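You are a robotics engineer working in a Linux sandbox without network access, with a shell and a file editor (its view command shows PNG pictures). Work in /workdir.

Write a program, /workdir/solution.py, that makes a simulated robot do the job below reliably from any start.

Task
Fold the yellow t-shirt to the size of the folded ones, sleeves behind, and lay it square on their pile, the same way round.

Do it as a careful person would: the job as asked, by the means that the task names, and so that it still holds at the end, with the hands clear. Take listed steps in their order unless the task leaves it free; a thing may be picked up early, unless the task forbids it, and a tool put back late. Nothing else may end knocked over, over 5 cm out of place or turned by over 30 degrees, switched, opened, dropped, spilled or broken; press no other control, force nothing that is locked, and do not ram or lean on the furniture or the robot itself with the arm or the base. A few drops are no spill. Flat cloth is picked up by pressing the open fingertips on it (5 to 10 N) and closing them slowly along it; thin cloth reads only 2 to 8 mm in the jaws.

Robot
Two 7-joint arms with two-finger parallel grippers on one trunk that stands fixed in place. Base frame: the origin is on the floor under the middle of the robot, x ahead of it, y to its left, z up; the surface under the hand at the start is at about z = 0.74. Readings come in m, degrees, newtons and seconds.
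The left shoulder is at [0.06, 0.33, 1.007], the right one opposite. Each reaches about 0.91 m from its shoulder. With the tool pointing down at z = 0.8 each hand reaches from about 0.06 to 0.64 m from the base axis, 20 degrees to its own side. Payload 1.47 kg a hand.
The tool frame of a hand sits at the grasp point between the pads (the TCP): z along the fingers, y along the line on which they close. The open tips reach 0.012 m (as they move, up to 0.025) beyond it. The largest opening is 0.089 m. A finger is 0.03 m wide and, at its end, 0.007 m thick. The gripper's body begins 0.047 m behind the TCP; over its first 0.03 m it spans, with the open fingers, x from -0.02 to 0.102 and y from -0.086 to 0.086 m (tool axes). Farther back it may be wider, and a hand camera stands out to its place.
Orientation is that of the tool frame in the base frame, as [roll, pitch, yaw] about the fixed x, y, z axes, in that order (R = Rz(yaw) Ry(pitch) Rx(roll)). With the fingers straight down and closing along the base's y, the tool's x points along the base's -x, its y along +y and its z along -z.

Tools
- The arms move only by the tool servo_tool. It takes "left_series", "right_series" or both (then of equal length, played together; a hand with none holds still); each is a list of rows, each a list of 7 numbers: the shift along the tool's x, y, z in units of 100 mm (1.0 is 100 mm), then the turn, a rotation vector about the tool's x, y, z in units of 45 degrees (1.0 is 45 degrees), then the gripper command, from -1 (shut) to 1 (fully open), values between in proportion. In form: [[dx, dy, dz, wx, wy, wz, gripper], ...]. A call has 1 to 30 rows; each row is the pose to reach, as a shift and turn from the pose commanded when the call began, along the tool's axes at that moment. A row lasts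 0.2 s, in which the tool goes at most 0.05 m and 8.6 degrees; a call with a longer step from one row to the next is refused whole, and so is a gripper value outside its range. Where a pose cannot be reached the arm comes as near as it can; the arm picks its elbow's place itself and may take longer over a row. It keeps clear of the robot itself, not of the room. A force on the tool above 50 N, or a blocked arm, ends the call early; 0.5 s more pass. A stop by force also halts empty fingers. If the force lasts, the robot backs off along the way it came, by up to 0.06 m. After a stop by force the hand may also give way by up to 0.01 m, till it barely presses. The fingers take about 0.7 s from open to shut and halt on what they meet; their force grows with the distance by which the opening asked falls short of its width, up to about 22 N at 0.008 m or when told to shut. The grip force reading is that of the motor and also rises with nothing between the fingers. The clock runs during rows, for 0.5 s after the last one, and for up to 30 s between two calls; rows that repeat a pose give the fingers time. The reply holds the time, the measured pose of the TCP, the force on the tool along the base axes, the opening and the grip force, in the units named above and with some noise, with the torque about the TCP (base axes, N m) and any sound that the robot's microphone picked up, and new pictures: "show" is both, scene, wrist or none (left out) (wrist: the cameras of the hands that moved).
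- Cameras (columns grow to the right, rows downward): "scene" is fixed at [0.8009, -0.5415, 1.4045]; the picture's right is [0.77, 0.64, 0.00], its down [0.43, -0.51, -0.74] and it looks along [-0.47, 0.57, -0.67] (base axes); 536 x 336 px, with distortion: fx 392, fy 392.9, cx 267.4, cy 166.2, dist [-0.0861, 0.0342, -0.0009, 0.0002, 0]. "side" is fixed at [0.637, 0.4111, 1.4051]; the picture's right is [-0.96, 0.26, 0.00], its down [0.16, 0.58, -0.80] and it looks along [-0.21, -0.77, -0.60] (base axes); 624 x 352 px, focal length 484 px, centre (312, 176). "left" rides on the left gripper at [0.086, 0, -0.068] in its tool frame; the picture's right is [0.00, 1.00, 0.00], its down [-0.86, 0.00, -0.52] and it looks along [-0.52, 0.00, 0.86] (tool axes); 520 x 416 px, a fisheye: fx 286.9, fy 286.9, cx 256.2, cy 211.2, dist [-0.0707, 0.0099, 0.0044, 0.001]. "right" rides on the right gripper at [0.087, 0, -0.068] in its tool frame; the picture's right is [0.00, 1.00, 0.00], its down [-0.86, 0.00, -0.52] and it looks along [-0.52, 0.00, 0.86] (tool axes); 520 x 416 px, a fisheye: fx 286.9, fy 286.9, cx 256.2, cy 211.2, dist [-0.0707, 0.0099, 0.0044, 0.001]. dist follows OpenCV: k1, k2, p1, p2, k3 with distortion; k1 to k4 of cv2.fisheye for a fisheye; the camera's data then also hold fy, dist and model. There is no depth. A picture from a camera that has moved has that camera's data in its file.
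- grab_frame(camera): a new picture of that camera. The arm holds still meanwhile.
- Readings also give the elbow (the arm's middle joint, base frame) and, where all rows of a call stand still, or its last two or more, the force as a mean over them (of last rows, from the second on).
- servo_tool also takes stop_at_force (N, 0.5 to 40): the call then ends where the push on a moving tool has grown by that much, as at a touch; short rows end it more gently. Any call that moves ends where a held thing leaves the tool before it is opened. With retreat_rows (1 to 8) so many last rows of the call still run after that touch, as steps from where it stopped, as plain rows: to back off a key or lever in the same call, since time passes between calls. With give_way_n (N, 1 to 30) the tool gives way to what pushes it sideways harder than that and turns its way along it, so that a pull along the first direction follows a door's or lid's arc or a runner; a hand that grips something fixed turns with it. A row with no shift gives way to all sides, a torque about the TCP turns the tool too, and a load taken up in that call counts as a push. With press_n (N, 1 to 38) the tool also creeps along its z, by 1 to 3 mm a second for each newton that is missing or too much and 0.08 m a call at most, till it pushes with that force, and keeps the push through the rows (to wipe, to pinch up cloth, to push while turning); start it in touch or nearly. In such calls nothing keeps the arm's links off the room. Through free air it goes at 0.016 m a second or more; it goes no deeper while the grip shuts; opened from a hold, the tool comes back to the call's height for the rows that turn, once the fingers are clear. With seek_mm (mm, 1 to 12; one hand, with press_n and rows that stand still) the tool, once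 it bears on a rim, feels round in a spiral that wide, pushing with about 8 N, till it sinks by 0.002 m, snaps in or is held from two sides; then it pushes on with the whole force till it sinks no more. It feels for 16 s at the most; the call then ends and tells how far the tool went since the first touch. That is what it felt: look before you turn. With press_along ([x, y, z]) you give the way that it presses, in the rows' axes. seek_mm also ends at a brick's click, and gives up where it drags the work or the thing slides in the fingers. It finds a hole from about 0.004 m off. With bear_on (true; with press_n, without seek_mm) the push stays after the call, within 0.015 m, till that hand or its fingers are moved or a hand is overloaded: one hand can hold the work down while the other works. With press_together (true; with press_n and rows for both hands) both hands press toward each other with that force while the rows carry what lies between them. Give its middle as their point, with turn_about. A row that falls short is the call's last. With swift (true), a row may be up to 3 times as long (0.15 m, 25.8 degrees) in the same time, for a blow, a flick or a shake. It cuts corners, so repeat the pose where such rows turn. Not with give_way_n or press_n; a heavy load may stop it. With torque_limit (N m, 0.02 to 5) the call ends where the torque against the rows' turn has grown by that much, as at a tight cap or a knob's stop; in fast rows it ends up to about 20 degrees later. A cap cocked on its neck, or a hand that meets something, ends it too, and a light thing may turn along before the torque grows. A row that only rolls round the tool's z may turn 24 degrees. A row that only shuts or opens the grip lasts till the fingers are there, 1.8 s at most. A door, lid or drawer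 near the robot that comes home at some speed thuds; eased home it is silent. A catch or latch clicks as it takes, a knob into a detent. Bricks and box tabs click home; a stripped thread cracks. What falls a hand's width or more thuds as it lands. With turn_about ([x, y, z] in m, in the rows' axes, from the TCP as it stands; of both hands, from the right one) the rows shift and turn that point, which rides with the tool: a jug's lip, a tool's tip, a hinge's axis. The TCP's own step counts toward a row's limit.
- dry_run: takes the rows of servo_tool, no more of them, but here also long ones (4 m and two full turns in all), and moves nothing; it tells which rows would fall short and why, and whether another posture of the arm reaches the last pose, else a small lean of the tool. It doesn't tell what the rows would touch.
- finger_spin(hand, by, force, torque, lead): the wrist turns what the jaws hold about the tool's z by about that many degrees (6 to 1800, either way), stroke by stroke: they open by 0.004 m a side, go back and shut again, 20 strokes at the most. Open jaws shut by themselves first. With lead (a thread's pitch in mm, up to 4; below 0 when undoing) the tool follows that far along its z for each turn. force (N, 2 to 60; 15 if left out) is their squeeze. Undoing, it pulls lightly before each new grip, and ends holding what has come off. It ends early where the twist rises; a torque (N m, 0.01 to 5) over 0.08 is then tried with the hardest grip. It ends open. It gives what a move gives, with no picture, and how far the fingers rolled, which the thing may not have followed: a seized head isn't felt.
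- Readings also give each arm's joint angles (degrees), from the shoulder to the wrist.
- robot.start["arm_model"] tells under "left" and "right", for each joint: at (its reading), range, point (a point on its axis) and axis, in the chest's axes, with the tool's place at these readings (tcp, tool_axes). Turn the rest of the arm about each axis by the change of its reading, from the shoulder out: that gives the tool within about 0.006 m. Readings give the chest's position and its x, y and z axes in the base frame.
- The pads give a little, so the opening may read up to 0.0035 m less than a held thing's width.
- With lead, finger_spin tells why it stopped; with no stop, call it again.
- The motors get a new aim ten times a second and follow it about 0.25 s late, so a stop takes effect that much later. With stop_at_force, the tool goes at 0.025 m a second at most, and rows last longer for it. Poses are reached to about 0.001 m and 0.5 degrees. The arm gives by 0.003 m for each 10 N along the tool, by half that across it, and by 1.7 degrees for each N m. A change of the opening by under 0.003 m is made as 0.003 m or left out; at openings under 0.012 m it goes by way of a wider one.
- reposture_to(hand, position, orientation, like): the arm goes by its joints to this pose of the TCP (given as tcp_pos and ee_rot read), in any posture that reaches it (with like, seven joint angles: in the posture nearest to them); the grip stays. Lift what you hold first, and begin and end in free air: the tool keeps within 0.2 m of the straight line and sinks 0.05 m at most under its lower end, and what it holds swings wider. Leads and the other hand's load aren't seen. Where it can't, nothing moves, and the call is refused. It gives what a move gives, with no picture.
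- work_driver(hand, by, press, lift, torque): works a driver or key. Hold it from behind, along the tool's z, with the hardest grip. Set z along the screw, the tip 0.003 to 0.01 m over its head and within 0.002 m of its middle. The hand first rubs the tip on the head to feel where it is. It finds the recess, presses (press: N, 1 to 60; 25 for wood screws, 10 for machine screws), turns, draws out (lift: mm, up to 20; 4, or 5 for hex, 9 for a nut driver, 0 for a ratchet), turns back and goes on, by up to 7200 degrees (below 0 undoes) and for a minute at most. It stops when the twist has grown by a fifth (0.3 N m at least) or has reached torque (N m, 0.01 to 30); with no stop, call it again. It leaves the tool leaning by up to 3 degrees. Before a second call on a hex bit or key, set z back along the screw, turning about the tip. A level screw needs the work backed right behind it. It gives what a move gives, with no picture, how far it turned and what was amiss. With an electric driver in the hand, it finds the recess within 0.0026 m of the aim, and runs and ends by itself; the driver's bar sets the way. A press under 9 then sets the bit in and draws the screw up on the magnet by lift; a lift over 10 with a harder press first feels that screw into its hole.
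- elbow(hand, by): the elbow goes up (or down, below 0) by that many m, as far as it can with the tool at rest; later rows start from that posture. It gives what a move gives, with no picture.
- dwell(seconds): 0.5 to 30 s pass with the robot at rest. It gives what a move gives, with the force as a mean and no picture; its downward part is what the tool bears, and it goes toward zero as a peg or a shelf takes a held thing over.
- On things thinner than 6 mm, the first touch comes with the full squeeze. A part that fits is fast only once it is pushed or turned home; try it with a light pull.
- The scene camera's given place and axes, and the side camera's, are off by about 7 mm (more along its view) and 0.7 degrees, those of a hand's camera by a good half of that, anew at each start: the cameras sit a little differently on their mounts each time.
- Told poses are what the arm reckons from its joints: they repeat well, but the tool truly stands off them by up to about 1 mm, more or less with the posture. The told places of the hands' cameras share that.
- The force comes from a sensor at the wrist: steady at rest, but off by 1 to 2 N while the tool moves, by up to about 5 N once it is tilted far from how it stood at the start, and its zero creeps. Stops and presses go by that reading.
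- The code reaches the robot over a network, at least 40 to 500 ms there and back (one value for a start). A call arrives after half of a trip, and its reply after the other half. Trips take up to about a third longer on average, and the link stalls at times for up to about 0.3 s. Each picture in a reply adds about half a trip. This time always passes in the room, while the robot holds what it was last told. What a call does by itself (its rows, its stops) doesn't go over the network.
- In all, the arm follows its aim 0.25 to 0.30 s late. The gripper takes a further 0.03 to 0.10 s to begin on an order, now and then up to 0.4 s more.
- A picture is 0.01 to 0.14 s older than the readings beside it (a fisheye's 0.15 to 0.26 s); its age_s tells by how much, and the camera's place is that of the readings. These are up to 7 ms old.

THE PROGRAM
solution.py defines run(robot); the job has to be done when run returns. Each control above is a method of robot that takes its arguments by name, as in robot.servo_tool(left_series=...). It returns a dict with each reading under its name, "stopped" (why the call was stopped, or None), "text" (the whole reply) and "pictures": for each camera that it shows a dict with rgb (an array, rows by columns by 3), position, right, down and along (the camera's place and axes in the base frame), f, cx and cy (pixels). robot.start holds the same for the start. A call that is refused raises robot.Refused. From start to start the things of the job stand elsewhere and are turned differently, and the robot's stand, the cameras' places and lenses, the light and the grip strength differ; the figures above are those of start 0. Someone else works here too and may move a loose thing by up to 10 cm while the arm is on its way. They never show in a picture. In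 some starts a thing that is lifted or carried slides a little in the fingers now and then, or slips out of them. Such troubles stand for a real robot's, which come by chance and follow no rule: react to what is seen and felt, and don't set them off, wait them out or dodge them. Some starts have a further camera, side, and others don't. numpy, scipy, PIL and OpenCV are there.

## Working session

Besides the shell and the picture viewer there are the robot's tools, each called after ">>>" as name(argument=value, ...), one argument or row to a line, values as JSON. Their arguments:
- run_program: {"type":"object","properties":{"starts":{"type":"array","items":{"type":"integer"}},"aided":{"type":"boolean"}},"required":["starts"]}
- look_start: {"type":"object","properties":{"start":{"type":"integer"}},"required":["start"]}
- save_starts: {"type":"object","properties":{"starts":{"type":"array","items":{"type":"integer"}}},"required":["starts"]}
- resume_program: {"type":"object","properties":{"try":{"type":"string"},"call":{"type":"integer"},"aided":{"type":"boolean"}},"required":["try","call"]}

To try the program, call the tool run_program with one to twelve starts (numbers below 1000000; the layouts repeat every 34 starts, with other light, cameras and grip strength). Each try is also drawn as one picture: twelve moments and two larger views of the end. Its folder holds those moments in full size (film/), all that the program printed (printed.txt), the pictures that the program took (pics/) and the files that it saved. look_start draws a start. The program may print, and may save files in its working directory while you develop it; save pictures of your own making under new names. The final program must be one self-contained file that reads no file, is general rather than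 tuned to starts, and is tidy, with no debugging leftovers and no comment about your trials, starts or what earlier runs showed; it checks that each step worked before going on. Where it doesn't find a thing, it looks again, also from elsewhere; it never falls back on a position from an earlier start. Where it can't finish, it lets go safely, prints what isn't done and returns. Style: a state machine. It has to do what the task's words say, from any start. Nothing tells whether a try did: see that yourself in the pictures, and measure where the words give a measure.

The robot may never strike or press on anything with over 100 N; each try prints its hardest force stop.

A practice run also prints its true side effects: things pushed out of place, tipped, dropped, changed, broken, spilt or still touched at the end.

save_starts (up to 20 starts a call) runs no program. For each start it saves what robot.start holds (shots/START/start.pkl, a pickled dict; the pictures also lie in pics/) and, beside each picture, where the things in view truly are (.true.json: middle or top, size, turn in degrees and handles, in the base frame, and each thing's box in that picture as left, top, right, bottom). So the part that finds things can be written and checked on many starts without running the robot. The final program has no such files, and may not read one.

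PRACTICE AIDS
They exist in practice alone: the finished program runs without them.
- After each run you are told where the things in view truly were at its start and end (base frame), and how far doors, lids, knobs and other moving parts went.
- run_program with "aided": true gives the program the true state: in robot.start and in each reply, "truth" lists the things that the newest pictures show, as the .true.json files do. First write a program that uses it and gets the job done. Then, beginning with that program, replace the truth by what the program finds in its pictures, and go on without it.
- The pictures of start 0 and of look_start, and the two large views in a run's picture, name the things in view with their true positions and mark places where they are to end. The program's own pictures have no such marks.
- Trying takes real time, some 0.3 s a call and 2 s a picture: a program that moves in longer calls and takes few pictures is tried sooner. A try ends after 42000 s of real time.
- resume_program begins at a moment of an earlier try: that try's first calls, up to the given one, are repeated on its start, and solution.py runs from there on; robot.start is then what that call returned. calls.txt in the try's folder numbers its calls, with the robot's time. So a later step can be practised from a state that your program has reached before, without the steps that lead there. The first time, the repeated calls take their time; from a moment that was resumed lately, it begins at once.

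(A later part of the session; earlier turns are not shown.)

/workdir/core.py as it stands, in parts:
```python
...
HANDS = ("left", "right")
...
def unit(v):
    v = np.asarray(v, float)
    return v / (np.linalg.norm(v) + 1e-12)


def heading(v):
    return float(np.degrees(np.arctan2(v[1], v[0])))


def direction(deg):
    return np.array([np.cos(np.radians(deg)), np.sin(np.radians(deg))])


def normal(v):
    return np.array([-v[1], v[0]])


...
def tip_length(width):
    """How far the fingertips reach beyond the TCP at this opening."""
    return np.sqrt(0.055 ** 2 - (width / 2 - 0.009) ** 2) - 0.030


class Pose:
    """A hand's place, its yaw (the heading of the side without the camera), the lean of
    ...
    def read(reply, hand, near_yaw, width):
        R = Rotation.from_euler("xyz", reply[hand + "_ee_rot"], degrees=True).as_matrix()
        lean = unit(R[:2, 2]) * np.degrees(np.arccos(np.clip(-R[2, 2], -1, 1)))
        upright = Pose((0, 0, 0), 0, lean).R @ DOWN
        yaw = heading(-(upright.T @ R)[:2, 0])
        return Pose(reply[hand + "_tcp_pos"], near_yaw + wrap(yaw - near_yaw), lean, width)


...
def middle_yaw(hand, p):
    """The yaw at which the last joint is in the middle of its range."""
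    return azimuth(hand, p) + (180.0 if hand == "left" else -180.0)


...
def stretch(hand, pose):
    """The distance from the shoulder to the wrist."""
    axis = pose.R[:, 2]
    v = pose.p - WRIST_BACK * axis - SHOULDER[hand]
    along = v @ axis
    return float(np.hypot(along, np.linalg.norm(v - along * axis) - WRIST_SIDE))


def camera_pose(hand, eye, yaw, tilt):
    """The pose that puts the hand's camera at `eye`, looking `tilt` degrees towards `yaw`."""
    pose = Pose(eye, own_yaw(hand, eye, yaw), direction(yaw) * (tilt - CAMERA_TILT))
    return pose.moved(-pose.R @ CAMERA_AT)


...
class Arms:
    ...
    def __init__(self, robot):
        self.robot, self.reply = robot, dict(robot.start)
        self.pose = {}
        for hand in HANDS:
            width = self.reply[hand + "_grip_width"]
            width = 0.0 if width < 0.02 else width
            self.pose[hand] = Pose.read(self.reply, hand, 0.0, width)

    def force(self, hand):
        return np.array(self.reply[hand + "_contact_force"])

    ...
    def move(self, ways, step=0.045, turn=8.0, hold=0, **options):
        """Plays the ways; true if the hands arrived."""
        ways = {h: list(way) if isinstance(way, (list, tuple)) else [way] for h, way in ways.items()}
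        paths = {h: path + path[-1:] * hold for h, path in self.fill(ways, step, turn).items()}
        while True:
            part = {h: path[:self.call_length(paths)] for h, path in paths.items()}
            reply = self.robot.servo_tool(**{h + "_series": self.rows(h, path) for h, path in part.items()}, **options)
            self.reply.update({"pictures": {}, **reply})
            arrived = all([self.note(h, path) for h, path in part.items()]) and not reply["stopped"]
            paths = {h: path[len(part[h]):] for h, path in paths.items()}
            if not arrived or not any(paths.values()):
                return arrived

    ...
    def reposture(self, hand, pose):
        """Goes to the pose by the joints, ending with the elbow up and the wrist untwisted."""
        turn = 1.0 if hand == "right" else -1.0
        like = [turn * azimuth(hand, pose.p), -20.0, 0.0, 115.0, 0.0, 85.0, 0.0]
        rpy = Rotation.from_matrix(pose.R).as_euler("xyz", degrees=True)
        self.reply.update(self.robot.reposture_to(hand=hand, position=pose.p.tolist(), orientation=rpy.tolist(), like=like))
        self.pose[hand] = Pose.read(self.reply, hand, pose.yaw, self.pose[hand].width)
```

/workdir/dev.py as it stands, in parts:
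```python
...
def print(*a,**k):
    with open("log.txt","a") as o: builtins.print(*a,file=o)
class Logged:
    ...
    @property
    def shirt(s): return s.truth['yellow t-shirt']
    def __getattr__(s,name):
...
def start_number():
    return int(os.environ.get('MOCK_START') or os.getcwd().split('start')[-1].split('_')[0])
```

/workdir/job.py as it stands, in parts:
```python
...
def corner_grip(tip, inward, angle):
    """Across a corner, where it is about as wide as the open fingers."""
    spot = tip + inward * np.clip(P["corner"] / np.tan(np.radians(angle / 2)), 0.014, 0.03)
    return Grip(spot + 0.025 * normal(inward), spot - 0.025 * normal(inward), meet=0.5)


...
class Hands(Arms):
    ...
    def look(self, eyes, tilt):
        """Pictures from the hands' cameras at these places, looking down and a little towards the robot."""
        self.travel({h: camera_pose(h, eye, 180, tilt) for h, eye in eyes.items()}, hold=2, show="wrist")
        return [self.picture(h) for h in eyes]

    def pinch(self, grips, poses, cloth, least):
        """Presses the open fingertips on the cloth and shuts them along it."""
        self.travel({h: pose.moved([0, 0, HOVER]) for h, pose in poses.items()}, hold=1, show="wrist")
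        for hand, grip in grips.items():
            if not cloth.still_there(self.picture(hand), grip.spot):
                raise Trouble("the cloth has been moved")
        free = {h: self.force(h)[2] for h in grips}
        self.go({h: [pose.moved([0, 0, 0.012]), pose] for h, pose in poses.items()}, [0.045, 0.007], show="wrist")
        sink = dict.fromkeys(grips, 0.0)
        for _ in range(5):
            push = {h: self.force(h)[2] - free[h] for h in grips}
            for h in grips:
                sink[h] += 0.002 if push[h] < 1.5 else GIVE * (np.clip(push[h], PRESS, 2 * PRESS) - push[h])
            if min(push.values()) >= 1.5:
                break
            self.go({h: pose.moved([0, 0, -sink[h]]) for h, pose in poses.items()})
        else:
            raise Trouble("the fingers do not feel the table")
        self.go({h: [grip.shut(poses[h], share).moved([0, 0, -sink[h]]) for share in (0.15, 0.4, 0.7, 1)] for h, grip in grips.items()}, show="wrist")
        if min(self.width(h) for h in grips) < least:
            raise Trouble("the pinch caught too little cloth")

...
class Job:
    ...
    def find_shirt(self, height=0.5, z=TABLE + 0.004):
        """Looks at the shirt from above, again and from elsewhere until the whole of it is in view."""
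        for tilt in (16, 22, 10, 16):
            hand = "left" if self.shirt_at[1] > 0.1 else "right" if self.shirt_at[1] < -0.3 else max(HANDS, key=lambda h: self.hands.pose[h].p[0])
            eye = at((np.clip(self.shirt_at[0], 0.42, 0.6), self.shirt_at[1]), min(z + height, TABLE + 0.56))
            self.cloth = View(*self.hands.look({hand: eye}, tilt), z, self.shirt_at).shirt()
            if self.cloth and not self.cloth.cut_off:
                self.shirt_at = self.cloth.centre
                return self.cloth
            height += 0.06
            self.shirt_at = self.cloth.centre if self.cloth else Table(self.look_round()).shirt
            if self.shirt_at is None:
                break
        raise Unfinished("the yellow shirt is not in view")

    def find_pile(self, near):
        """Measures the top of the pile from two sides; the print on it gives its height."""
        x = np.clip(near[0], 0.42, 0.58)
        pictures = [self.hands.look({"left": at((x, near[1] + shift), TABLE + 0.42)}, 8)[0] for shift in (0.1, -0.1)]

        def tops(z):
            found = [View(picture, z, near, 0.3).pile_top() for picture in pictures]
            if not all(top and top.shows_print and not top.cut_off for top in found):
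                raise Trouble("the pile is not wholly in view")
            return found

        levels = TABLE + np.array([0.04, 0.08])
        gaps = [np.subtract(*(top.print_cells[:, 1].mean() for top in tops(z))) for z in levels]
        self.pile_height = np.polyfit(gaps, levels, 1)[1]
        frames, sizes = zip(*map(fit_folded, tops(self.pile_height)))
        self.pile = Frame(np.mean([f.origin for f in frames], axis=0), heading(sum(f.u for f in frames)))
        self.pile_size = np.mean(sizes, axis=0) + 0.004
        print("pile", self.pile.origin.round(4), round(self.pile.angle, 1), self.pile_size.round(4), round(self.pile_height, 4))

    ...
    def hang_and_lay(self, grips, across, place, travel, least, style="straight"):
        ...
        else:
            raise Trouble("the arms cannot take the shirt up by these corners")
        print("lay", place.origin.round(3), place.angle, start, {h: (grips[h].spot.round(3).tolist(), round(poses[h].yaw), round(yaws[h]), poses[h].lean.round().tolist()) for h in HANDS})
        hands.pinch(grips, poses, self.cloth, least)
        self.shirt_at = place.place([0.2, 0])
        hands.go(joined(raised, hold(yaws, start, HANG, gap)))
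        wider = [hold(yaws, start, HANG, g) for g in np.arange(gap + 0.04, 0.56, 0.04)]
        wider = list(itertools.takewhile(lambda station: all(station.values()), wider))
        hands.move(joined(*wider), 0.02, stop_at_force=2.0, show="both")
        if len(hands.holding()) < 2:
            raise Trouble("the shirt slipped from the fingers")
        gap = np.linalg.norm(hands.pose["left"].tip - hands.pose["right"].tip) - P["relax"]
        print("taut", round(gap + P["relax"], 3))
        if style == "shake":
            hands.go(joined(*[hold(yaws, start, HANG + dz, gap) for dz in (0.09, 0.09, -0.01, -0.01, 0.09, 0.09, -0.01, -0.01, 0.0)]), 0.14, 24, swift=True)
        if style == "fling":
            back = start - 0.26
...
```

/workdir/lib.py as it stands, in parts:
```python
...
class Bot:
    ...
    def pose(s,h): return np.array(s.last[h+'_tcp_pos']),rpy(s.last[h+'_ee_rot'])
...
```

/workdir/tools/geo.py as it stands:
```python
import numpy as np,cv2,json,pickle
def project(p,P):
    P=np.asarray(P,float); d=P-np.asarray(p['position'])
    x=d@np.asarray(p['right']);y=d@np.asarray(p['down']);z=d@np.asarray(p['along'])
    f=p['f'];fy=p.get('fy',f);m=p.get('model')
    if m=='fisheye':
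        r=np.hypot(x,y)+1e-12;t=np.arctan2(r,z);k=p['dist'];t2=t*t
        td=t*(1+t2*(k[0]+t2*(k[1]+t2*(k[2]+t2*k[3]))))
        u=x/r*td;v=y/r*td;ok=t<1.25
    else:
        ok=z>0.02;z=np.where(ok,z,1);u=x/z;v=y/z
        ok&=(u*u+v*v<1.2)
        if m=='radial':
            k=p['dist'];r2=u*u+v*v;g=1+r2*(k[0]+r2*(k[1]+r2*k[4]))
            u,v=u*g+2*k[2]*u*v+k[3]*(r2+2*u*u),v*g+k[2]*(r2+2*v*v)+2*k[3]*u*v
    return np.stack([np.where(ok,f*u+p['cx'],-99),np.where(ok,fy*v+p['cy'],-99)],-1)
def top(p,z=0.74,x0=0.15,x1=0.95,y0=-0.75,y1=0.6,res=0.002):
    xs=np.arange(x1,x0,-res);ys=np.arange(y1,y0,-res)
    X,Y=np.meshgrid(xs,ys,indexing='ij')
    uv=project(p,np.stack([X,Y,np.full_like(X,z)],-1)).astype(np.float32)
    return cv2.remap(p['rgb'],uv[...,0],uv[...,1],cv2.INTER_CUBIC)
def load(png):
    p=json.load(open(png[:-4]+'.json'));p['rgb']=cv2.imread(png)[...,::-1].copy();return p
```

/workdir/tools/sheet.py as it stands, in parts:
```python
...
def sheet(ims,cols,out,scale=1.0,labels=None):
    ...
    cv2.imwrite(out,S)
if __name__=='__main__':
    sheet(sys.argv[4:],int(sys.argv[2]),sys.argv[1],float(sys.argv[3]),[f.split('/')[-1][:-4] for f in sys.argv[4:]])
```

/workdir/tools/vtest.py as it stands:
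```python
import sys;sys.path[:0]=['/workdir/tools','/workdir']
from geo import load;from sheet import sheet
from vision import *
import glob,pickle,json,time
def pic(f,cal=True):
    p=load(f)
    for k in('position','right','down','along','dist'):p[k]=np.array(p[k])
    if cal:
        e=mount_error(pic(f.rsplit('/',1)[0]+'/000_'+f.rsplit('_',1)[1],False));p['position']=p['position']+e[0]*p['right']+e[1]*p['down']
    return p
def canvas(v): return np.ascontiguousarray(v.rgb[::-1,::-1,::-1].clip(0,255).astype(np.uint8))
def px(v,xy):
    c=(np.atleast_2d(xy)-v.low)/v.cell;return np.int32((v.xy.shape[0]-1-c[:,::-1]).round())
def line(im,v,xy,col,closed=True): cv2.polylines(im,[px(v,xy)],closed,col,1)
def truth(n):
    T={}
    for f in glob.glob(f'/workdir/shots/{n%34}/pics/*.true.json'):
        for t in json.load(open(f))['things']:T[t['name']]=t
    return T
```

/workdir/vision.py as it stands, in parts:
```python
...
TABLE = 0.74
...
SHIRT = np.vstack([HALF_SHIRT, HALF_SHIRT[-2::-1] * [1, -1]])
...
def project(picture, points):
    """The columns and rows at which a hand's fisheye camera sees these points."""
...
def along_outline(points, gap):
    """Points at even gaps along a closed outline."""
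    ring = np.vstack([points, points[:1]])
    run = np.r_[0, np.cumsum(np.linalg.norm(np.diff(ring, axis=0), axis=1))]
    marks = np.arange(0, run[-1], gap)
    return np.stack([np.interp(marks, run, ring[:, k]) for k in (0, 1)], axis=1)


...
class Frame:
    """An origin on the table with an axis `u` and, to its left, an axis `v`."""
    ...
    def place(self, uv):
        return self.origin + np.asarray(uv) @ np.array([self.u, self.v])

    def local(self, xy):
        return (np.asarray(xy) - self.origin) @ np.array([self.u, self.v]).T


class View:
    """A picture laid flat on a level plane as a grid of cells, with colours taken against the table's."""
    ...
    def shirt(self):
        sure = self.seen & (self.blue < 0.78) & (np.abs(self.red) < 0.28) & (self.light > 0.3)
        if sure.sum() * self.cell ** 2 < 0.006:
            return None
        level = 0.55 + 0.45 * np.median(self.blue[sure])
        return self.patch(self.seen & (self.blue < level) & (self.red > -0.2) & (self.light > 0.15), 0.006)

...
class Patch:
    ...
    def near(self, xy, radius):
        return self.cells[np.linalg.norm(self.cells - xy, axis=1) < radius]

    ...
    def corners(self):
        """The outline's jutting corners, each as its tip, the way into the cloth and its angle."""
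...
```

```bash
cd /workdir; cat > tools/mock.py <<'E'
"kinematic mock with a scripted, drawn cloth: checks row limits, reach, wrist range and the code paths"
import sys,os,pickle,json,numpy as np,runpy,cv2
sys.path.insert(0,'/workdir')
from scipy.spatial.transform import Rotation as Rot
import core,vision
from vision import Frame,SHIRT,along_outline,project,HANDS
SH=pickle.load(open('/workdir/tools/shapes.pkl','rb'))
EDGE={n:e for e,l in {.37:(0,6,9,19,24,27),.32:(2,4,12,13,26,28,32,33),.27:(5,7,10,16,23,25,29,30),.22:(1,3,8,11,14,15,17,18,20,21,22,31)}.items() for n in l}
rect=lambda a,b,c,d:np.array([[a,c],[b,c],[b,d],[a,d]])
circ=lambda c,r:np.array(c)+r*np.array([core.direction(a) for a in range(0,360,20)])
YEL,RED,TEAL,WOOD,DARK=(200,160,45),(205,70,50),(70,120,115),(165,135,108),(150,118,30)
class Refused(Exception):pass
class Mock:
    Refused=Refused
    def __init__(s,n):
        s.start=pickle.load(open(f'/workdir/shots/{n%34}/start.pkl','rb'));T={}
        for c in s.start['pictures']:
            for t in json.load(open(f'/workdir/shots/{n%34}/pics/000_{c}.true.json'))['things']:T[t['name']]=t
        s.T=T;s.t=0;s.edge=EDGE[n%34];s.k=0
        for h in HANDS: s.start['pictures'][h]['rgb']=np.full((416,520,3),128,np.uint8)
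        s.p={h:np.array(s.start[h+'_tcp_pos']) for h in HANDS};s.R={h:Rot.from_euler('xyz',s.start[h+'_ee_rot'],degrees=True).as_matrix() for h in HANDS}
        s.w={h:0.0888 for h in HANDS};s.yaw={h:0. for h in HANDS}
        sh=T['yellow t-shirt'];c=np.array(sh['centre'][:2]);s.fr=Frame(c,core.heading(np.array(sh['neck'][:2])-c));s.stage='heap';s.shape=SH['heap']
        t=T['folded teal t-shirt'];s.pile=Frame(t['centre'][:2],t['yaw']+90);s.stop=T.get('caddy stopper',{'centre':[0,-.7]})['centre'][1]
        s.grab={}
    def tip(s,h): return s.p[h]+s.R[h][:,2]*core.tip_length(s.w[h])
    def released(s,hs):
        tips=[s.tip(h)[:2] for h in hs]
        if len(hs)==2 and s.stage in('heap','s1','flat') :
            f=Frame((tips[0]+tips[1])/2,core.heading(tips[0]-tips[1])-90)
            if s.stage=='heap': s.fr,s.stage,s.shape=f,'s1',SH['s1']
            else: s.fr,s.stage,s.shape=Frame(f.place([-.015,0]),f.angle),'flat',along_outline(SHIRT,.005)
        elif len(hs)==2: s.stage='packet';s.shape=rect(.19,.412,-.092,.092)
        elif s.stage in('flat','side'):
            u,v=s.fr.local(s.grab[hs[0]]);s.stage='side';m=(s.shape[:,1]*np.sign(v)>.092)&((s.shape[:,0]>.15)==(u>.15));s.shape[m,1]=np.sign(v)*.092
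        else: s.stage='placed';s.fr=s.pile;s.shape=rect(-.11,.11,-.092,.092)
    def pic(s,c):
        if c not in HANDS: return s.start['pictures'][c]
        R=s.R[c];sn,cs=np.sin(np.radians(31.2)),np.cos(np.radians(31.2))
        p={**s.start['pictures'][c],'position':s.p[c]+R@core.CAMERA_AT,'right':R[:,1],'down':R@[-cs,0,-sn],'along':R@[-sn,0,cs]}
        im=np.full((416,520,3),60,np.uint8);e=s.edge
        def draw(xy,z,col):
            q=along_outline(xy,.004);u,v=project(p,np.c_[q,np.full(len(q),z)]);cv2.fillPoly(im,[np.int32(np.c_[u,v]*16)],col,cv2.LINE_AA,4)
        for y in np.arange(-1,.5,.1): draw(rect(e,e+.7,y,y+.11),.74,WOOD)
        draw(rect(e+.42,e+.6,-1,s.stop+.205),.74,(200,200,210));draw(rect(e+.08,e+.3,-1,s.stop+.02),.74,(90,120,100))
        for z in(.745,.76,.78,.802): draw(s.pile.place(rect(-.108,.108,-.09,.09)),z,TEAL if z>.8 else (60,70,110))
        draw(s.pile.place(circ((-.05,0),.03)),.802,RED)
        z=.817 if s.stage=='placed' else .745
        draw(s.fr.place(s.shape),z,YEL)
        if s.stage=='s1': draw(s.fr.place(circ((.07,.02),.02)),z,RED);draw(s.fr.place(Frame(*SH['hem']).place(rect(.016,.019,-.12,.12))),z,DARK)
        if s.stage=='placed': draw(s.fr.place(circ((-.05,0),.03)),z,RED)
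        p['rgb']=im;s.k+=1
        if os.environ.get('MOCK_PICS'): cv2.imwrite(f'/tmp/mock/{s.k:03d}.png',im[...,::-1])
        return p
    def rd(s,h,p,R,yaw): return core.Pose.read({h+'_tcp_pos':p,h+'_ee_rot':Rot.from_matrix(R).as_euler('xyz',degrees=True)},h,yaw,0)
    def run(s,k,dry):
        ser={h:k[h+'_series'] for h in HANDS if k.get(h+'_series')}
        n=len(next(iter(ser.values())));assert all(len(v)==n for v in ser.values())
        if not 1<=n<=30: raise Refused('rows')
        m=3 if k.get('swift') else 1
        P={h:[(s.p[h],s.R[h])]+[(s.p[h]+s.R[h]@np.array(r[:3])/10,s.R[h]@Rot.from_rotvec(np.array(r[3:6])*45,degrees=True).as_matrix()) for r in v] for h,v in ser.items()}
        for h,v in P.items():
            for a,b in zip(v,v[1:]):
                if not dry and(np.linalg.norm(a[0]-b[0])>0.05*m or np.degrees(Rot.from_matrix(a[1].T@b[1]).magnitude())>8.6*m): raise Refused('step')
        yaw=dict(s.yaw)
        for i in range(1,n+1):
            for h in P:
                q=s.rd(h,*P[h][i],yaw[h]);yaw[h]=q.yaw
                if not 0.14<core.stretch(h,q)<0.649: return f'{h} hand would fall short: row {i} stretch {core.stretch(h,q):.3f} {q.p}'
                if abs(q.yaw-core.middle_yaw(h,q.p))>185: return f'{h} hand would fall short: row {i} joint 7'
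            if not dry:
                rel=[]
                for h in P:
                    w=max(0.006,(ser[h][i-1][6]+1)*0.0444);s.p[h],s.R[h]=P[h][i];s.yaw[h]=yaw[h]
                    if w>.0061 and h in s.grab and s.w[h]<.0061: rel.append(h)
                    if w<.0061<s.w[h]: s.grab[h]=s.tip(h)[:2]
                    s.w[h]=w
                if rel: s.released(rel)
                s.t+=0.2
                if k.get('stop_at_force') and np.linalg.norm(s.tip('left')-s.tip('right'))>0.28: return 'stopped: the force on the tool changed'
    def force(s,h):
        R=s.R[h];low=s.tip(h)[2]-.013*abs(R[2,0])-(s.w[h]/2+.006)*abs(R[2,1]);floor=.812 if s.stage=='placed' else .7415
        return [0,0,float(np.clip((floor-low)*3000,0,60))]
    def reply(s,text='',stopped=None,cams=()):
        r={'text':text,'stopped':stopped,'clock':s.t,'pictures':{c:s.pic(c) for c in cams}}
        for h in HANDS: r.update({h+'_tcp_pos':list(s.p[h].round(4)),h+'_ee_rot':list(Rot.from_matrix(s.R[h]).as_euler('xyz',degrees=True).round(1)),h+'_grip_width':s.w[h],h+'_contact_force':s.force(h),h+'_grasp_force':0})
        return r
    def dry_run(s,**k): return {'text':s.run(k,True) or 'every row is in reach','stopped':None}
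    def servo_tool(s,**k):
        t=s.run(k,False);s.t+=0.7
        return s.reply(t or '',t if t and t.startswith('stopped') else None,[h for h in HANDS if k.get(h+'_series')] if k.get('show') in('wrist','both') else [])
    def grab_frame(s,camera): return s.reply(cams=[camera])
    def reposture_to(s,hand,position,orientation,like=None):
        s.p[hand]=np.array(position);s.R[hand]=Rot.from_euler('xyz',orientation,degrees=True).as_matrix();s.t+=3
        s.yaw[hand]=s.rd(hand,s.p[hand],s.R[hand],core.middle_yaw(hand,position)).yaw;return s.reply()
    def dwell(s,seconds): s.t+=seconds;return s.reply()
if __name__=='__main__':
    os.makedirs('/tmp/mock',exist_ok=True);os.chdir('/tmp/mock');open('log.txt','w')
    for n in sys.argv[1:]:
        os.environ['MOCK_START']=n;open('log.txt','a').write(f'=== start {n}\n');sys.modules.pop('job',None)
        m=Mock(int(n));runpy.run_path(os.environ.get('MOCK_FILE','/workdir/solution.py'))['run'](m);print(n,m.stage,round(m.t))
E
cat > solution.py <<'E'
import sys;sys.path.insert(0,'/workdir')
import job,dev
def run(robot):
    job.run(dev.Logged(robot))
E
time python3 tools/mock.py 20; cut -c1-200 /tmp/mock/log.txt
```

```text
20 heap 34
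=== start 20
STATE survey
#1 [3.0|0] l(0.270,0.500,1.130) w88.8 F(0.0,0.0,0.0) r(0.466,-0.350,1.046) w88.8 F(0.0,0.0,0.0) 
#2 [6.0|0] l(0.270,0.500,1.130) w88.8 F(0.0,0.0,0.0) r(0.270,-0.500,1.130) w88.8 F(0.0,0.0,0.0) 
#3 [7.9|0] l(0.448,0.170,1.194) w88.8 F(0.0,0.0,0.0) r(0.448,-0.170,1.194) w88.8 F(0.0,0.0,0.0) 
#4 [9.8|0] l(0.383,0.380,1.064) w88.8 F(0.0,0.0,0.0) r(0.270,-0.500,1.130) w88.8 F(0.0,0.0,0.0) 
#5 [11.3|0] l(0.383,0.179,1.064) w88.8 F(0.0,0.0,0.0) 
TROUBLE survey: the pile is not wholly in view
STATE survey
#6 [14.3|0] l(0.270,0.500,1.130) w88.8 F(0.0,0.0,0.0) r(0.270,-0.500,1.130) w88.8 F(0.0,0.0,0.0) 
#7 [17.3|0] l(0.270,0.500,1.130) w88.8 F(0.0,0.0,0.0) r(0.270,-0.500,1.130) w88.8 F(0.0,0.0,0.0) 
#8 [19.2|0] l(0.448,0.170,1.194) w88.8 F(0.0,0.0,0.0) r(0.448,-0.170,1.194) w88.8 F(0.0,0.0,0.0) 
#9 [21.1|0] l(0.383,0.380,1.064) w88.8 F(0.0,0.0,0.0) r(0.270,-0.500,1.130) w88.8 F(0.0,0.0,0.0) 
#10 [22.6|0] l(0.383,0.179,1.064) w88.8 F(0.0,0.0,0.0) 
TROUBLE survey: the pile is not wholly in view
STATE survey
#11 [25.6|0] l(0.270,0.500,1.130) w88.8 F(0.0,0.0,0.0) r(0.270,-0.500,1.130) w88.8 F(0.0,0.0,0.0) 
#12 [28.6|0] l(0.270,0.500,1.130) w88.8 F(0.0,0.0,0.0) r(0.270,-0.500,1.130) w88.8 F(0.0,0.0,0.0) 
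#13 [30.5|0] l(0.448,0.170,1.194) w88.8 F(0.0,0.0,0.0) r(0.448,-0.170,1.194) w88.8 F(0.0,0.0,0.0) 
#14 [32.4|1] l(0.383,0.380,1.064) w88.8 F(0.0,0.0,0.0) r(0.270,-0.500,1.130) w88.8 F(0.0,0.0,0.0) 
#15 [33.9|1] l(0.383,0.179,1.064) w88.8 F(0.0,0.0,0.0) 
TROUBLE survey: the pile is not wholly in view
The shirt is not folded on the pile: the step survey did not work.
real	0m1.127s
user	0m1.197s
sys	0m0.158s
```

```bash
cd /workdir; python3 - <<'E'
s=open('job.py').read()
s=s.replace('''    def pinch(self, grips''','''    def look_at(self, hand, place, height, aside=0.0):
        """A picture from that height over a place, which shows clear of the fingers."""
        eye = np.array([np.clip(place[0], 0.42, 0.6), place[1] + aside, min(place[2] + height, TABLE + 0.56)])
        return self.look({hand: eye}, 17 + np.degrees(np.arctan2(eye[0] - place[0], eye[2] - place[2])))[0]

    def pinch(self, grips''')
s=s.replace("for tilt in (16, 22, 10, 16):","for aside in (0.0, 0.0, 0.05, -0.05):")
s=s.replace('''            eye = at((np.clip(self.shirt_at[0], 0.42, 0.6), self.shirt_at[1]), min(z + height, TABLE + 0.56))
            self.cloth = View(*self.hands.look({hand: eye}, tilt), z, self.shirt_at).shirt()''','''            self.cloth = View(self.hands.look_at(hand, at(self.shirt_at, z), height, aside), z, self.shirt_at).shirt()''')
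s=s.replace('''        x = np.clip(near[0], 0.42, 0.58)
        pictures = [self.hands.look({"left": at((x, near[1] + shift), TABLE + 0.42)}, 8)[0] for shift in (0.1, -0.1)]''','''        pictures = [self.hands.look_at("left", at(near, TABLE), 0.48, aside) for aside in (0.09, -0.09)]''')
open('job.py','w').write(s)
E
time python3 tools/mock.py 20; cut -c1-200 /tmp/mock/log.txt
```

```text
20 s1 42
=== start 20
STATE survey
#1 [3.0|0] l(0.270,0.500,1.130) w88.8 F(0.0,0.0,0.0) r(0.466,-0.350,1.046) w88.8 F(0.0,0.0,0.0) 
#2 [6.0|0] l(0.270,0.500,1.130) w88.8 F(0.0,0.0,0.0) r(0.270,-0.500,1.130) w88.8 F(0.0,0.0,0.0) 
#3 [7.9|0] l(0.448,0.170,1.194) w88.8 F(0.0,0.0,0.0) r(0.448,-0.170,1.194) w88.8 F(0.0,0.0,0.0) 
#4 [9.8|0] l(0.368,0.369,1.133) w88.8 F(0.0,0.0,0.0) r(0.270,-0.500,1.130) w88.8 F(0.0,0.0,0.0) 
#5 [11.3|0] l(0.368,0.190,1.133) w88.8 F(0.0,0.0,0.0) 
pile [0.4282 0.285 ] 13.0 [0.2222 0.1859] 0.8021
STATE assess
#6 [13.0|0] l(0.441,-0.099,1.157) w88.8 F(0.0,0.0,0.0) 
assess fit 0.2 [ 0.589 -0.062] 179 print False hem None area 0.0342
STATE spread
lay [ 0.32 -0.19] 0.0 0.42 {'left': ([0.511, 0.015], 107, 90, [0.0, 0.0]), 'right': ([0.567, -0.202], -234, -270, [0.0, 0.0])}
#8 [14.9|0] l(0.511,0.015,0.863) w49.9 F(0.0,0.0,0.0) r(0.567,-0.202,0.863) w49.9 F(0.0,0.0,0.0) 
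#9 [16.4|1] l(0.511,0.015,0.763) w49.9 F(0.0,0.0,4.6) r(0.567,-0.202,0.763) w49.9 F(0.0,0.0,4.4) 
#10 [17.9|1] l(0.511,0.015,0.764) w6.0 F(0.0,0.0,6.6) r(0.567,-0.202,0.764) w6.0 F(0.0,0.0,6.6) 
#11 [21.2|1] l(0.725,-0.078,1.205) w6.0 F(0.0,0.0,0.0) r(0.729,-0.293,1.205) w6.0 F(0.0,0.0,0.0) 
#12 [22.3|1] l(0.726,-0.040,1.206) w6.0 F(0.0,0.0,0.0) r(0.729,-0.332,1.204) w6.0 F(0.0,0.0,0.0) stopped: the force on the tool changed
taut 0.284
#13 [26.4|1] l(0.320,-0.050,0.776) w6.0 F(0.0,0.0,0.0) r(0.320,-0.330,0.777) w6.0 F(0.0,0.0,0.0) 
#14 [28.1|1] l(0.280,-0.050,0.876) w29.9 F(0.0,0.0,0.0) r(0.280,-0.330,0.877) w29.9 F(0.0,0.0,0.0) 
STATE assess
#15 [29.6|1] l(0.418,-0.162,1.101) w88.8 F(0.0,0.0,0.0) r(0.272,-0.466,1.079) w88.8 F(0.0,0.0,0.0) left hand would fall short: row 5 stretch 0.661 [ 0.45313861 -0.19028947  1.15697577]
TROUBLE assess: a hand did not arrive
STATE assess
#16 [30.3|1] l(0.418,-0.162,1.101) w88.8 F(0.0,0.0,0.0) r(0.272,-0.466,1.079) w88.8 F(0.0,0.0,0.0) left hand would fall short: row 1 stretch 0.661 [ 0.45334945 -0.1899736   1.15697149]
TROUBLE assess: a hand did not arrive
STATE assess
#17 [31.0|1] l(0.418,-0.162,1.101) w88.8 F(0.0,0.0,0.0) r(0.272,-0.466,1.079) w88.8 F(0.0,0.0,0.0) left hand would fall short: row 1 stretch 0.661 [ 0.45334945 -0.1899736   1.15697149]
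TROUBLE assess: a hand did not arrive
STATE assess
#18 [31.7|1] l(0.418,-0.162,1.101) w88.8 F(0.0,0.0,0.0) r(0.272,-0.466,1.079) w88.8 F(0.0,0.0,0.0) left hand would fall short: row 1 stretch 0.661 [ 0.45334945 -0.1899736   1.15697149]
TROUBLE assess: a hand did not arrive
STATE assess
#19 [32.4|1] l(0.418,-0.162,1.101) w88.8 F(0.0,0.0,0.0) r(0.272,-0.466,1.079) w88.8 F(0.0,0.0,0.0) left hand would fall short: row 1 stretch 0.661 [ 0.45334945 -0.1899736   1.15697149]
TROUBLE assess: a hand did not arrive
STATE assess
#20 [33.1|1] l(0.418,-0.162,1.101) w88.8 F(0.0,0.0,0.0) r(0.272,-0.466,1.079) w88.8 F(0.0,0.0,0.0) left hand would fall short: row 1 stretch 0.661 [ 0.45334945 -0.1899736   1.15697149]
TROUBLE assess: a hand did not arrive
STATE assess
#21 [33.8|1] l(0.418,-0.162,1.101) w88.8 F(0.0,0.0,0.0) r(0.272,-0.466,1.079) w88.8 F(0.0,0.0,0.0) left hand would fall short: row 1 stretch 0.661 [ 0.45334945 -0.1899736   1.15697149]
TROUBLE assess: a hand did not arrive
STATE assess
#22 [34.5|1] l(0.418,-0.162,1.101) w88.8 F(0.0,0.0,0.0) r(0.272,-0.466,1.079) w88.8 F(0.0,0.0,0.0) left hand would fall short: row 1 stretch 0.661 [ 0.45334945 -0.1899736   1.15697149]
TROUBLE assess: a hand did not arrive
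STATE assess
#23 [35.2|1] l(0.418,-0.162,1.101) w88.8 F(0.0,0.0,0.0) r(0.272,-0.466,1.079) w88.8 F(0.0,0.0,0.0) left hand would fall short: row 1 stretch 0.661 [ 0.45334945 -0.1899736   1.15697149]
TROUBLE assess: a hand did not arrive
STATE assess
#24 [35.9|1] l(0.418,-0.162,1.101) w88.8 F(0.0,0.0,0.0) r(0.272,-0.466,1.079) w88.8 F(0.0,0.0,0.0) left hand would fall short: row 1 stretch 0.661 [ 0.45334945 -0.1899736   1.15697149]
TROUBLE assess: a hand did not arrive
STATE assess
#25 [36.6|1] l(0.418,-0.162,1.101) w88.8 F(0.0,0.0,0.0) r(0.272,-0.466,1.079) w88.8 F(0.0,0.0,0.0) left hand would fall short: row 1 stretch 0.661 [ 0.45334945 -0.1899736   1.15697149]
TROUBLE assess: a hand did not arrive
STATE assess
#26 [37.3|1] l(0.418,-0.162,1.101) w88.8 F(0.0,0.0,0.0) r(0.272,-0.466,1.079) w88.8 F(0.0,0.0,0.0) left hand would fall short: row 1 stretch 0.661 [ 0.45334945 -0.1899736   1.15697149]
TROUBLE assess: a hand did not arrive
STATE assess
#27 [38.0|1] l(0.418,-0.162,1.101) w88.8 F(0.0,0.0,0.0) r(0.272,-0.466,1.079) w88.8 F(0.0,0.0,0.0) left hand would fall short: row 1 stretch 0.661 [ 0.45334945 -0.1899736   1.15697149]
TROUBLE assess: a hand did not arrive
STATE assess
#28 [38.7|1] l(0.418,-0.162,1.101) w88.8 F(0.0,0.0,0.0) r(0.272,-0.466,1.079) w88.8 F(0.0,0.0,0.0) left hand would fall short: row 1 stretch 0.661 [ 0.45334945 -0.1899736   1.15697149]
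TROUBLE assess: a hand did not arrive
STATE assess
#29 [39.4|1] l(0.418,-0.162,1.101) w88.8 F(0.0,0.0,0.0) r(0.272,-0.466,1.079) w88.8 F(0.0,0.0,0.0) left hand would fall short: row 1 stretch 0.661 [ 0.45334945 -0.1899736   1.15697149]
TROUBLE assess: a hand did not arrive
STATE assess
#30 [40.1|1] l(0.418,-0.162,1.101) w88.8 F(0.0,0.0,0.0) r(0.272,-0.466,1.079) w88.8 F(0.0,0.0,0.0) left hand would fall short: row 1 stretch 0.661 [ 0.45334945 -0.1899736   1.15697149]
TROUBLE assess: a hand did not arrive
STATE assess
#31 [40.8|1] l(0.418,-0.162,1.101) w88.8 F(0.0,0.0,0.0) r(0.272,-0.466,1.079) w88.8 F(0.0,0.0,0.0) left hand would fall short: row 1 stretch 0.661 [ 0.45334945 -0.1899736   1.15697149]
TROUBLE assess: a hand did not arrive
STATE assess
#32 [41.5|1] l(0.418,-0.162,1.101) w88.8 F(0.0,0.0,0.0) r(0.272,-0.466,1.079) w88.8 F(0.0,0.0,0.0) left hand would fall short: row 1 stretch 0.661 [ 0.45334945 -0.1899736   1.15697149]
TROUBLE assess: a hand did not arrive
STATE assess
#33 [42.2|1] l(0.418,-0.162,1.101) w88.8 F(0.0,0.0,0.0) r(0.272,-0.466,1.079) w88.8 F(0.0,0.0,0.0) left hand would fall short: row 1 stretch 0.661 [ 0.45334945 -0.1899736   1.15697149]
TROUBLE assess: a hand did not arrive
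The shirt is not folded on the pile: the step assess did not work.
real	0m1.291s
user	0m1.349s
sys	0m0.157s
```

```bash
cd /workdir; python3 - <<'E'
s=open('job.py').read()
s=s.replace('''        eye = np.array([np.clip(place[0], 0.42, 0.6), place[1] + aside, min(place[2] + height, TABLE + 0.56)])
        return self.look({hand: eye}, 17 + np.degrees(np.arctan2(eye[0] - place[0], eye[2] - place[2])))[0]''','''        eye = np.array([max(place[0], 0.42), place[1] + aside, place[2] + height])
        while True:
            tilt = 17 + np.degrees(np.arctan2(eye[0] - place[0], eye[2] - place[2]))
            if stretch(hand, camera_pose(hand, eye, 180, tilt)) < ARM_RANGE[1]:
                return self.look({hand: eye}, tilt)[0]
            eye = eye + 0.01 * unit(SHOULDER[hand] - eye)''')
s=s.replace('''            hand = "left" if self.shirt_at[1] > 0.1 else "right" if self.shirt_at[1] < -0.3 else max(HANDS, key=lambda h: self.hands.pose[h].p[0])
''','''            hand = "left" if self.shirt_at[1] > 0 else "right"
''')
open('job.py','w').write(s)
E
cat > /tmp/t5.py <<'E'
import sys;sys.path.insert(0,'/workdir/tools')
from vtest import *
import job,re,ast
ims=[]
for n in (1,3,8,11,13,14,15,17,20,22,23,31):
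    d=f'/workdir/runs/006_start{n}/'
    sh=truth(n)['yellow t-shirt'];c=np.array(sh['centre'][:2])
    f=sorted(glob.glob(d+'pics/*_right.png'))[1]
    if c[1]>0:f=f.replace('right','left')
    P=pic(f);cl=View(P,.748,c).shirt();v=View(P,.748,c,.17,.0008);im=canvas(v)
    pair=max(itertools.combinations(cl.corners(),2),key=lambda p:np.linalg.norm(p[0][0]-p[1][0]))
    for k in pair:
        g=job.corner_grip(*k);line(im,v,[g.inner,g.outer],(255,0,0))
    pl=ast.literal_eval(re.search(r"plan \S+ (\{.*\})",open(d+'log.txt').read()).group(1))
    for xy,y0,_ in pl.values(): line(im,v,[xy+.025*normal(direction(y0)),xy-.025*normal(direction(y0))],(0,0,255))
    ims.append(im)
sheet(ims,4,'/tmp/a.png',1)
E
python3 /tmp/t5.py; time python3 tools/mock.py 20; cut -c1-200 /tmp/mock/log.txt | tail -n +17
```

```text
20 placed 134
#11 [21.6|1] l(0.725,-0.078,1.205) w6.0 F(0.0,0.0,0.0) r(0.729,-0.293,1.205) w6.0 F(0.0,0.0,0.0) 
#12 [22.7|1] l(0.726,-0.040,1.206) w6.0 F(0.0,0.0,0.0) r(0.729,-0.332,1.204) w6.0 F(0.0,0.0,0.0) stopped: the force on the tool changed
taut 0.284
#13 [26.8|1] l(0.320,-0.050,0.776) w6.0 F(0.0,0.0,0.0) r(0.320,-0.330,0.776) w6.0 F(0.0,0.0,0.0) 
#14 [28.5|1] l(0.280,-0.050,0.876) w29.9 F(0.0,0.0,0.0) r(0.280,-0.330,0.877) w29.9 F(0.0,0.0,0.0) 
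STATE assess
#15 [31.0|1] l(0.270,0.500,1.130) w88.8 F(0.0,0.0,0.0) r(0.453,-0.190,1.157) w88.8 F(0.0,0.0,0.0) 
assess fit 0.45 [ 0.649 -0.224] 160 print True hem (array([ 0.583, -0.191]), -190) area 0.0994
STATE lay_by_hem
lay [ 0.35  -0.207] 10.0 0.435 {'left': ([0.587, -0.056], 80, 100, [-4.0, 1.0]), 'right': ([0.54, -0.317], -100, -80, [-4.0, 1.0])}
#17 [33.3|1] l(0.608,-0.059,0.866) w39.9 F(0.0,0.0,0.0) r(0.561,-0.321,0.866) w39.9 F(0.0,0.0,0.0) 
#18 [34.8|1] l(0.608,-0.059,0.766) w39.9 F(0.0,0.0,4.5) r(0.562,-0.321,0.766) w39.9 F(0.0,0.0,4.5) 
#19 [36.3|1] l(0.589,-0.056,0.764) w6.0 F(0.0,0.0,7.3) r(0.542,-0.317,0.764) w6.0 F(0.0,0.0,7.2) 
#20 [39.6|1] l(0.742,-0.004,1.206) w6.0 F(0.0,0.0,0.0) r(0.785,-0.254,1.204) w6.0 F(0.0,0.0,0.0) 
#21 [40.5|1] l(0.739,0.015,1.206) w6.0 F(0.0,0.0,0.0) r(0.789,-0.273,1.204) w6.0 F(0.0,0.0,0.0) stopped: the force on the tool changed
taut 0.285
#22 [44.8|1] l(0.326,-0.070,0.776) w6.0 F(0.0,0.0,0.0) r(0.374,-0.346,0.776) w6.0 F(0.0,0.0,0.0) 
#23 [46.5|1] l(0.286,-0.076,0.877) w29.9 F(0.0,0.0,0.0) r(0.335,-0.353,0.877) w29.9 F(0.0,0.0,0.0) 
STATE assess
#24 [48.8|1] l(0.270,0.500,1.130) w88.8 F(0.0,0.0,0.0) r(0.480,-0.173,1.157) w88.8 F(0.0,0.0,0.0) 
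assess fit 0.94 [ 0.32  -0.213] 10 print False hem (array([ 0.32 , -0.213]), 10) area 0.1327
STATE fold_side
side 1 h 0.148
fold 25 {'left': ([0.31, -0.087], 190, [0.0, -2.0], [0.321, -0.151])}
#26 [50.9|1] l(0.307,-0.071,0.866) w29.9 F(0.0,0.0,0.0) r(0.270,-0.500,1.130) w88.8 F(0.0,0.0,0.0) 
#27 [52.4|1] l(0.307,-0.071,0.765) w29.9 F(0.0,0.0,4.6) 
#28 [53.9|1] l(0.310,-0.086,0.764) w6.0 F(0.0,0.0,6.9) 
#29 [56.2|2] l(0.323,-0.161,0.779) w6.0 F(0.0,0.0,0.0) 
#30 [57.9|2] l(0.329,-0.198,0.887) w24.9 F(0.0,0.0,0.0) 
#31 [60.4|2] l(0.270,0.500,1.129) w88.8 F(0.0,0.0,0.0) r(0.455,-0.177,1.157) w88.8 F(0.0,0.0,0.0) 
STATE fold_side
side 1 s 0.234
fold 25 {'left': ([0.576, 0.041], 190, [0.0, -2.0], [0.615, -0.183])}
#33 [62.3|2] l(0.573,0.059,0.866) w33.9 F(0.0,0.0,0.0) r(0.270,-0.500,1.130) w88.8 F(0.0,0.0,0.0) 
#34 [63.8|2] l(0.573,0.059,0.765) w33.9 F(0.0,0.0,4.6) 
#35 [65.3|2] l(0.576,0.042,0.764) w6.0 F(0.0,0.0,6.9) 
#36 [68.4|2] l(0.608,-0.184,0.781) w6.0 F(0.0,0.0,0.0) 
#37 [70.1|2] l(0.611,-0.218,0.884) w24.9 F(0.0,0.0,0.0) 
#38 [72.6|2] l(0.270,0.500,1.131) w88.8 F(0.0,0.0,0.0) r(0.465,-0.184,1.157) w88.8 F(0.0,0.0,0.0) 
STATE fold_side
side -1 h 0.148
fold 25 {'right': ([0.354, -0.335], -170, [-0.0, 2.0], [0.342, -0.27])}
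#40 [74.1|2] r(0.356,-0.350,0.866) w29.9 F(0.0,0.0,0.0) 
#41 [75.6|2] r(0.356,-0.350,0.765) w29.9 F(0.0,0.0,4.5) 
#42 [77.1|2] r(0.354,-0.336,0.764) w6.0 F(0.0,0.0,7.0) 
#43 [79.4|2] r(0.341,-0.260,0.779) w6.0 F(0.0,0.0,0.0) 
#44 [81.1|2] r(0.334,-0.223,0.886) w24.9 F(0.0,0.0,0.0) 
#45 [82.8|2] r(0.460,-0.215,1.157) w88.8 F(0.0,0.0,0.0) 
STATE fold_side
side -1 s 0.233
fold 25 {'right': ([0.648, -0.366], -170, [-0.0, 2.0], [0.609, -0.142])}
#47 [84.5|2] r(0.651,-0.383,0.865) w33.9 F(0.0,0.0,0.0) 
#48 [86.0|2] r(0.651,-0.383,0.765) w33.9 F(0.0,0.0,4.4) 
#49 [87.5|2] r(0.648,-0.366,0.764) w6.0 F(0.0,0.0,6.9) 
#50 [90.8|2] r(0.607,-0.133,0.779) w6.0 F(0.0,0.0,0.0) 
#51 [92.5|2] r(0.601,-0.095,0.886) w24.9 F(0.0,0.0,0.0) 
#52 [94.2|2] r(0.470,-0.206,1.157) w88.8 F(0.0,0.0,0.0) 
STATE fold_side
strip [-0.002 -0.094] [0.413 0.094]
STATE fold_hem
fold 25 {'left': ([0.33, -0.134], 280, [6.0, -9.0], [0.676, -0.074]), 'right': ([0.356, -0.283], -260, [2.0, 11.0], [0.702, -0.223])}
#54 [96.3|2] l(0.309,-0.133,0.867) w39.9 F(0.0,0.0,0.0) r(0.336,-0.291,0.868) w39.9 F(0.0,0.0,0.0) 
#55 [97.8|2] l(0.308,-0.133,0.767) w39.9 F(0.0,0.0,4.4) r(0.336,-0.291,0.767) w39.9 F(0.0,0.0,4.7) 
#56 [99.3|2] l(0.328,-0.130,0.766) w6.0 F(0.0,0.0,7.2) r(0.355,-0.288,0.766) w6.0 F(0.0,0.0,7.2) 
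#57 [103.2|2] l(0.678,-0.064,0.790) w6.0 F(0.0,0.0,0.0) r(0.707,-0.227,0.789) w6.0 F(0.0,0.0,0.0) 
#58 [104.9|2] l(0.712,-0.056,0.891) w24.9 F(0.0,0.0,0.0) r(0.740,-0.221,0.890) w24.9 F(0.0,0.0,0.0) 
STATE carry
#59 [107.2|2] l(0.361,0.375,1.133) w88.8 F(0.0,0.0,0.0) r(0.270,-0.500,1.130) w88.8 F(0.0,0.0,0.0) 
#60 [108.7|2] l(0.361,0.195,1.133) w88.8 F(0.0,0.0,0.0) 
pile [0.4283 0.2851] 13.0 [0.2221 0.1857] 0.8023
#61 [110.6|2] l(0.270,0.500,1.130) w88.8 F(0.0,0.0,0.0) r(0.559,-0.160,1.015) w88.8 F(0.0,0.0,0.0) 
packet [0.221 0.183] [ 0.191 -0.091] [0.412 0.092]
carry 100 283 [10.  2.] 25 [17.  7.]
#63 [112.9|2] l(0.517,-0.178,0.867) w54.9 F(0.0,0.0,0.0) r(0.270,-0.500,1.130) w88.8 F(0.0,0.0,0.0) 
#64 [114.4|2] l(0.517,-0.178,0.767) w54.9 F(0.0,0.0,4.4) 
#65 [115.9|2] l(0.543,-0.174,0.765) w6.0 F(0.0,0.0,8.2) 
#66 [118.6|2] l(0.637,-0.152,1.027) w6.0 F(0.0,0.0,0.0) 
#67 [123.3|2] l(0.582,0.239,1.079) w6.0 F(0.0,0.0,0.0) 
#68 [126.0|2] l(0.571,0.318,0.984) w6.0 F(0.0,0.0,0.0) 
#69 [128.9|2] l(0.340,0.264,0.840) w6.0 F(0.0,0.0,0.0) 
#70 [130.6|2] l(0.292,0.253,0.948) w49.9 F(0.0,0.0,0.0) 
STATE check
#71 [132.9|2] l(0.362,0.285,1.060) w88.8 F(0.0,0.0,0.0) 
result [-0. -0.] [0. 0.] (-0.1, array([0.223, 0.187]))
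#72 [134.2|2] l(0.270,0.500,1.130) w88.8 F(0.0,0.0,0.0) 
real	0m2.844s
user	0m2.853s
sys	0m0.236s
```

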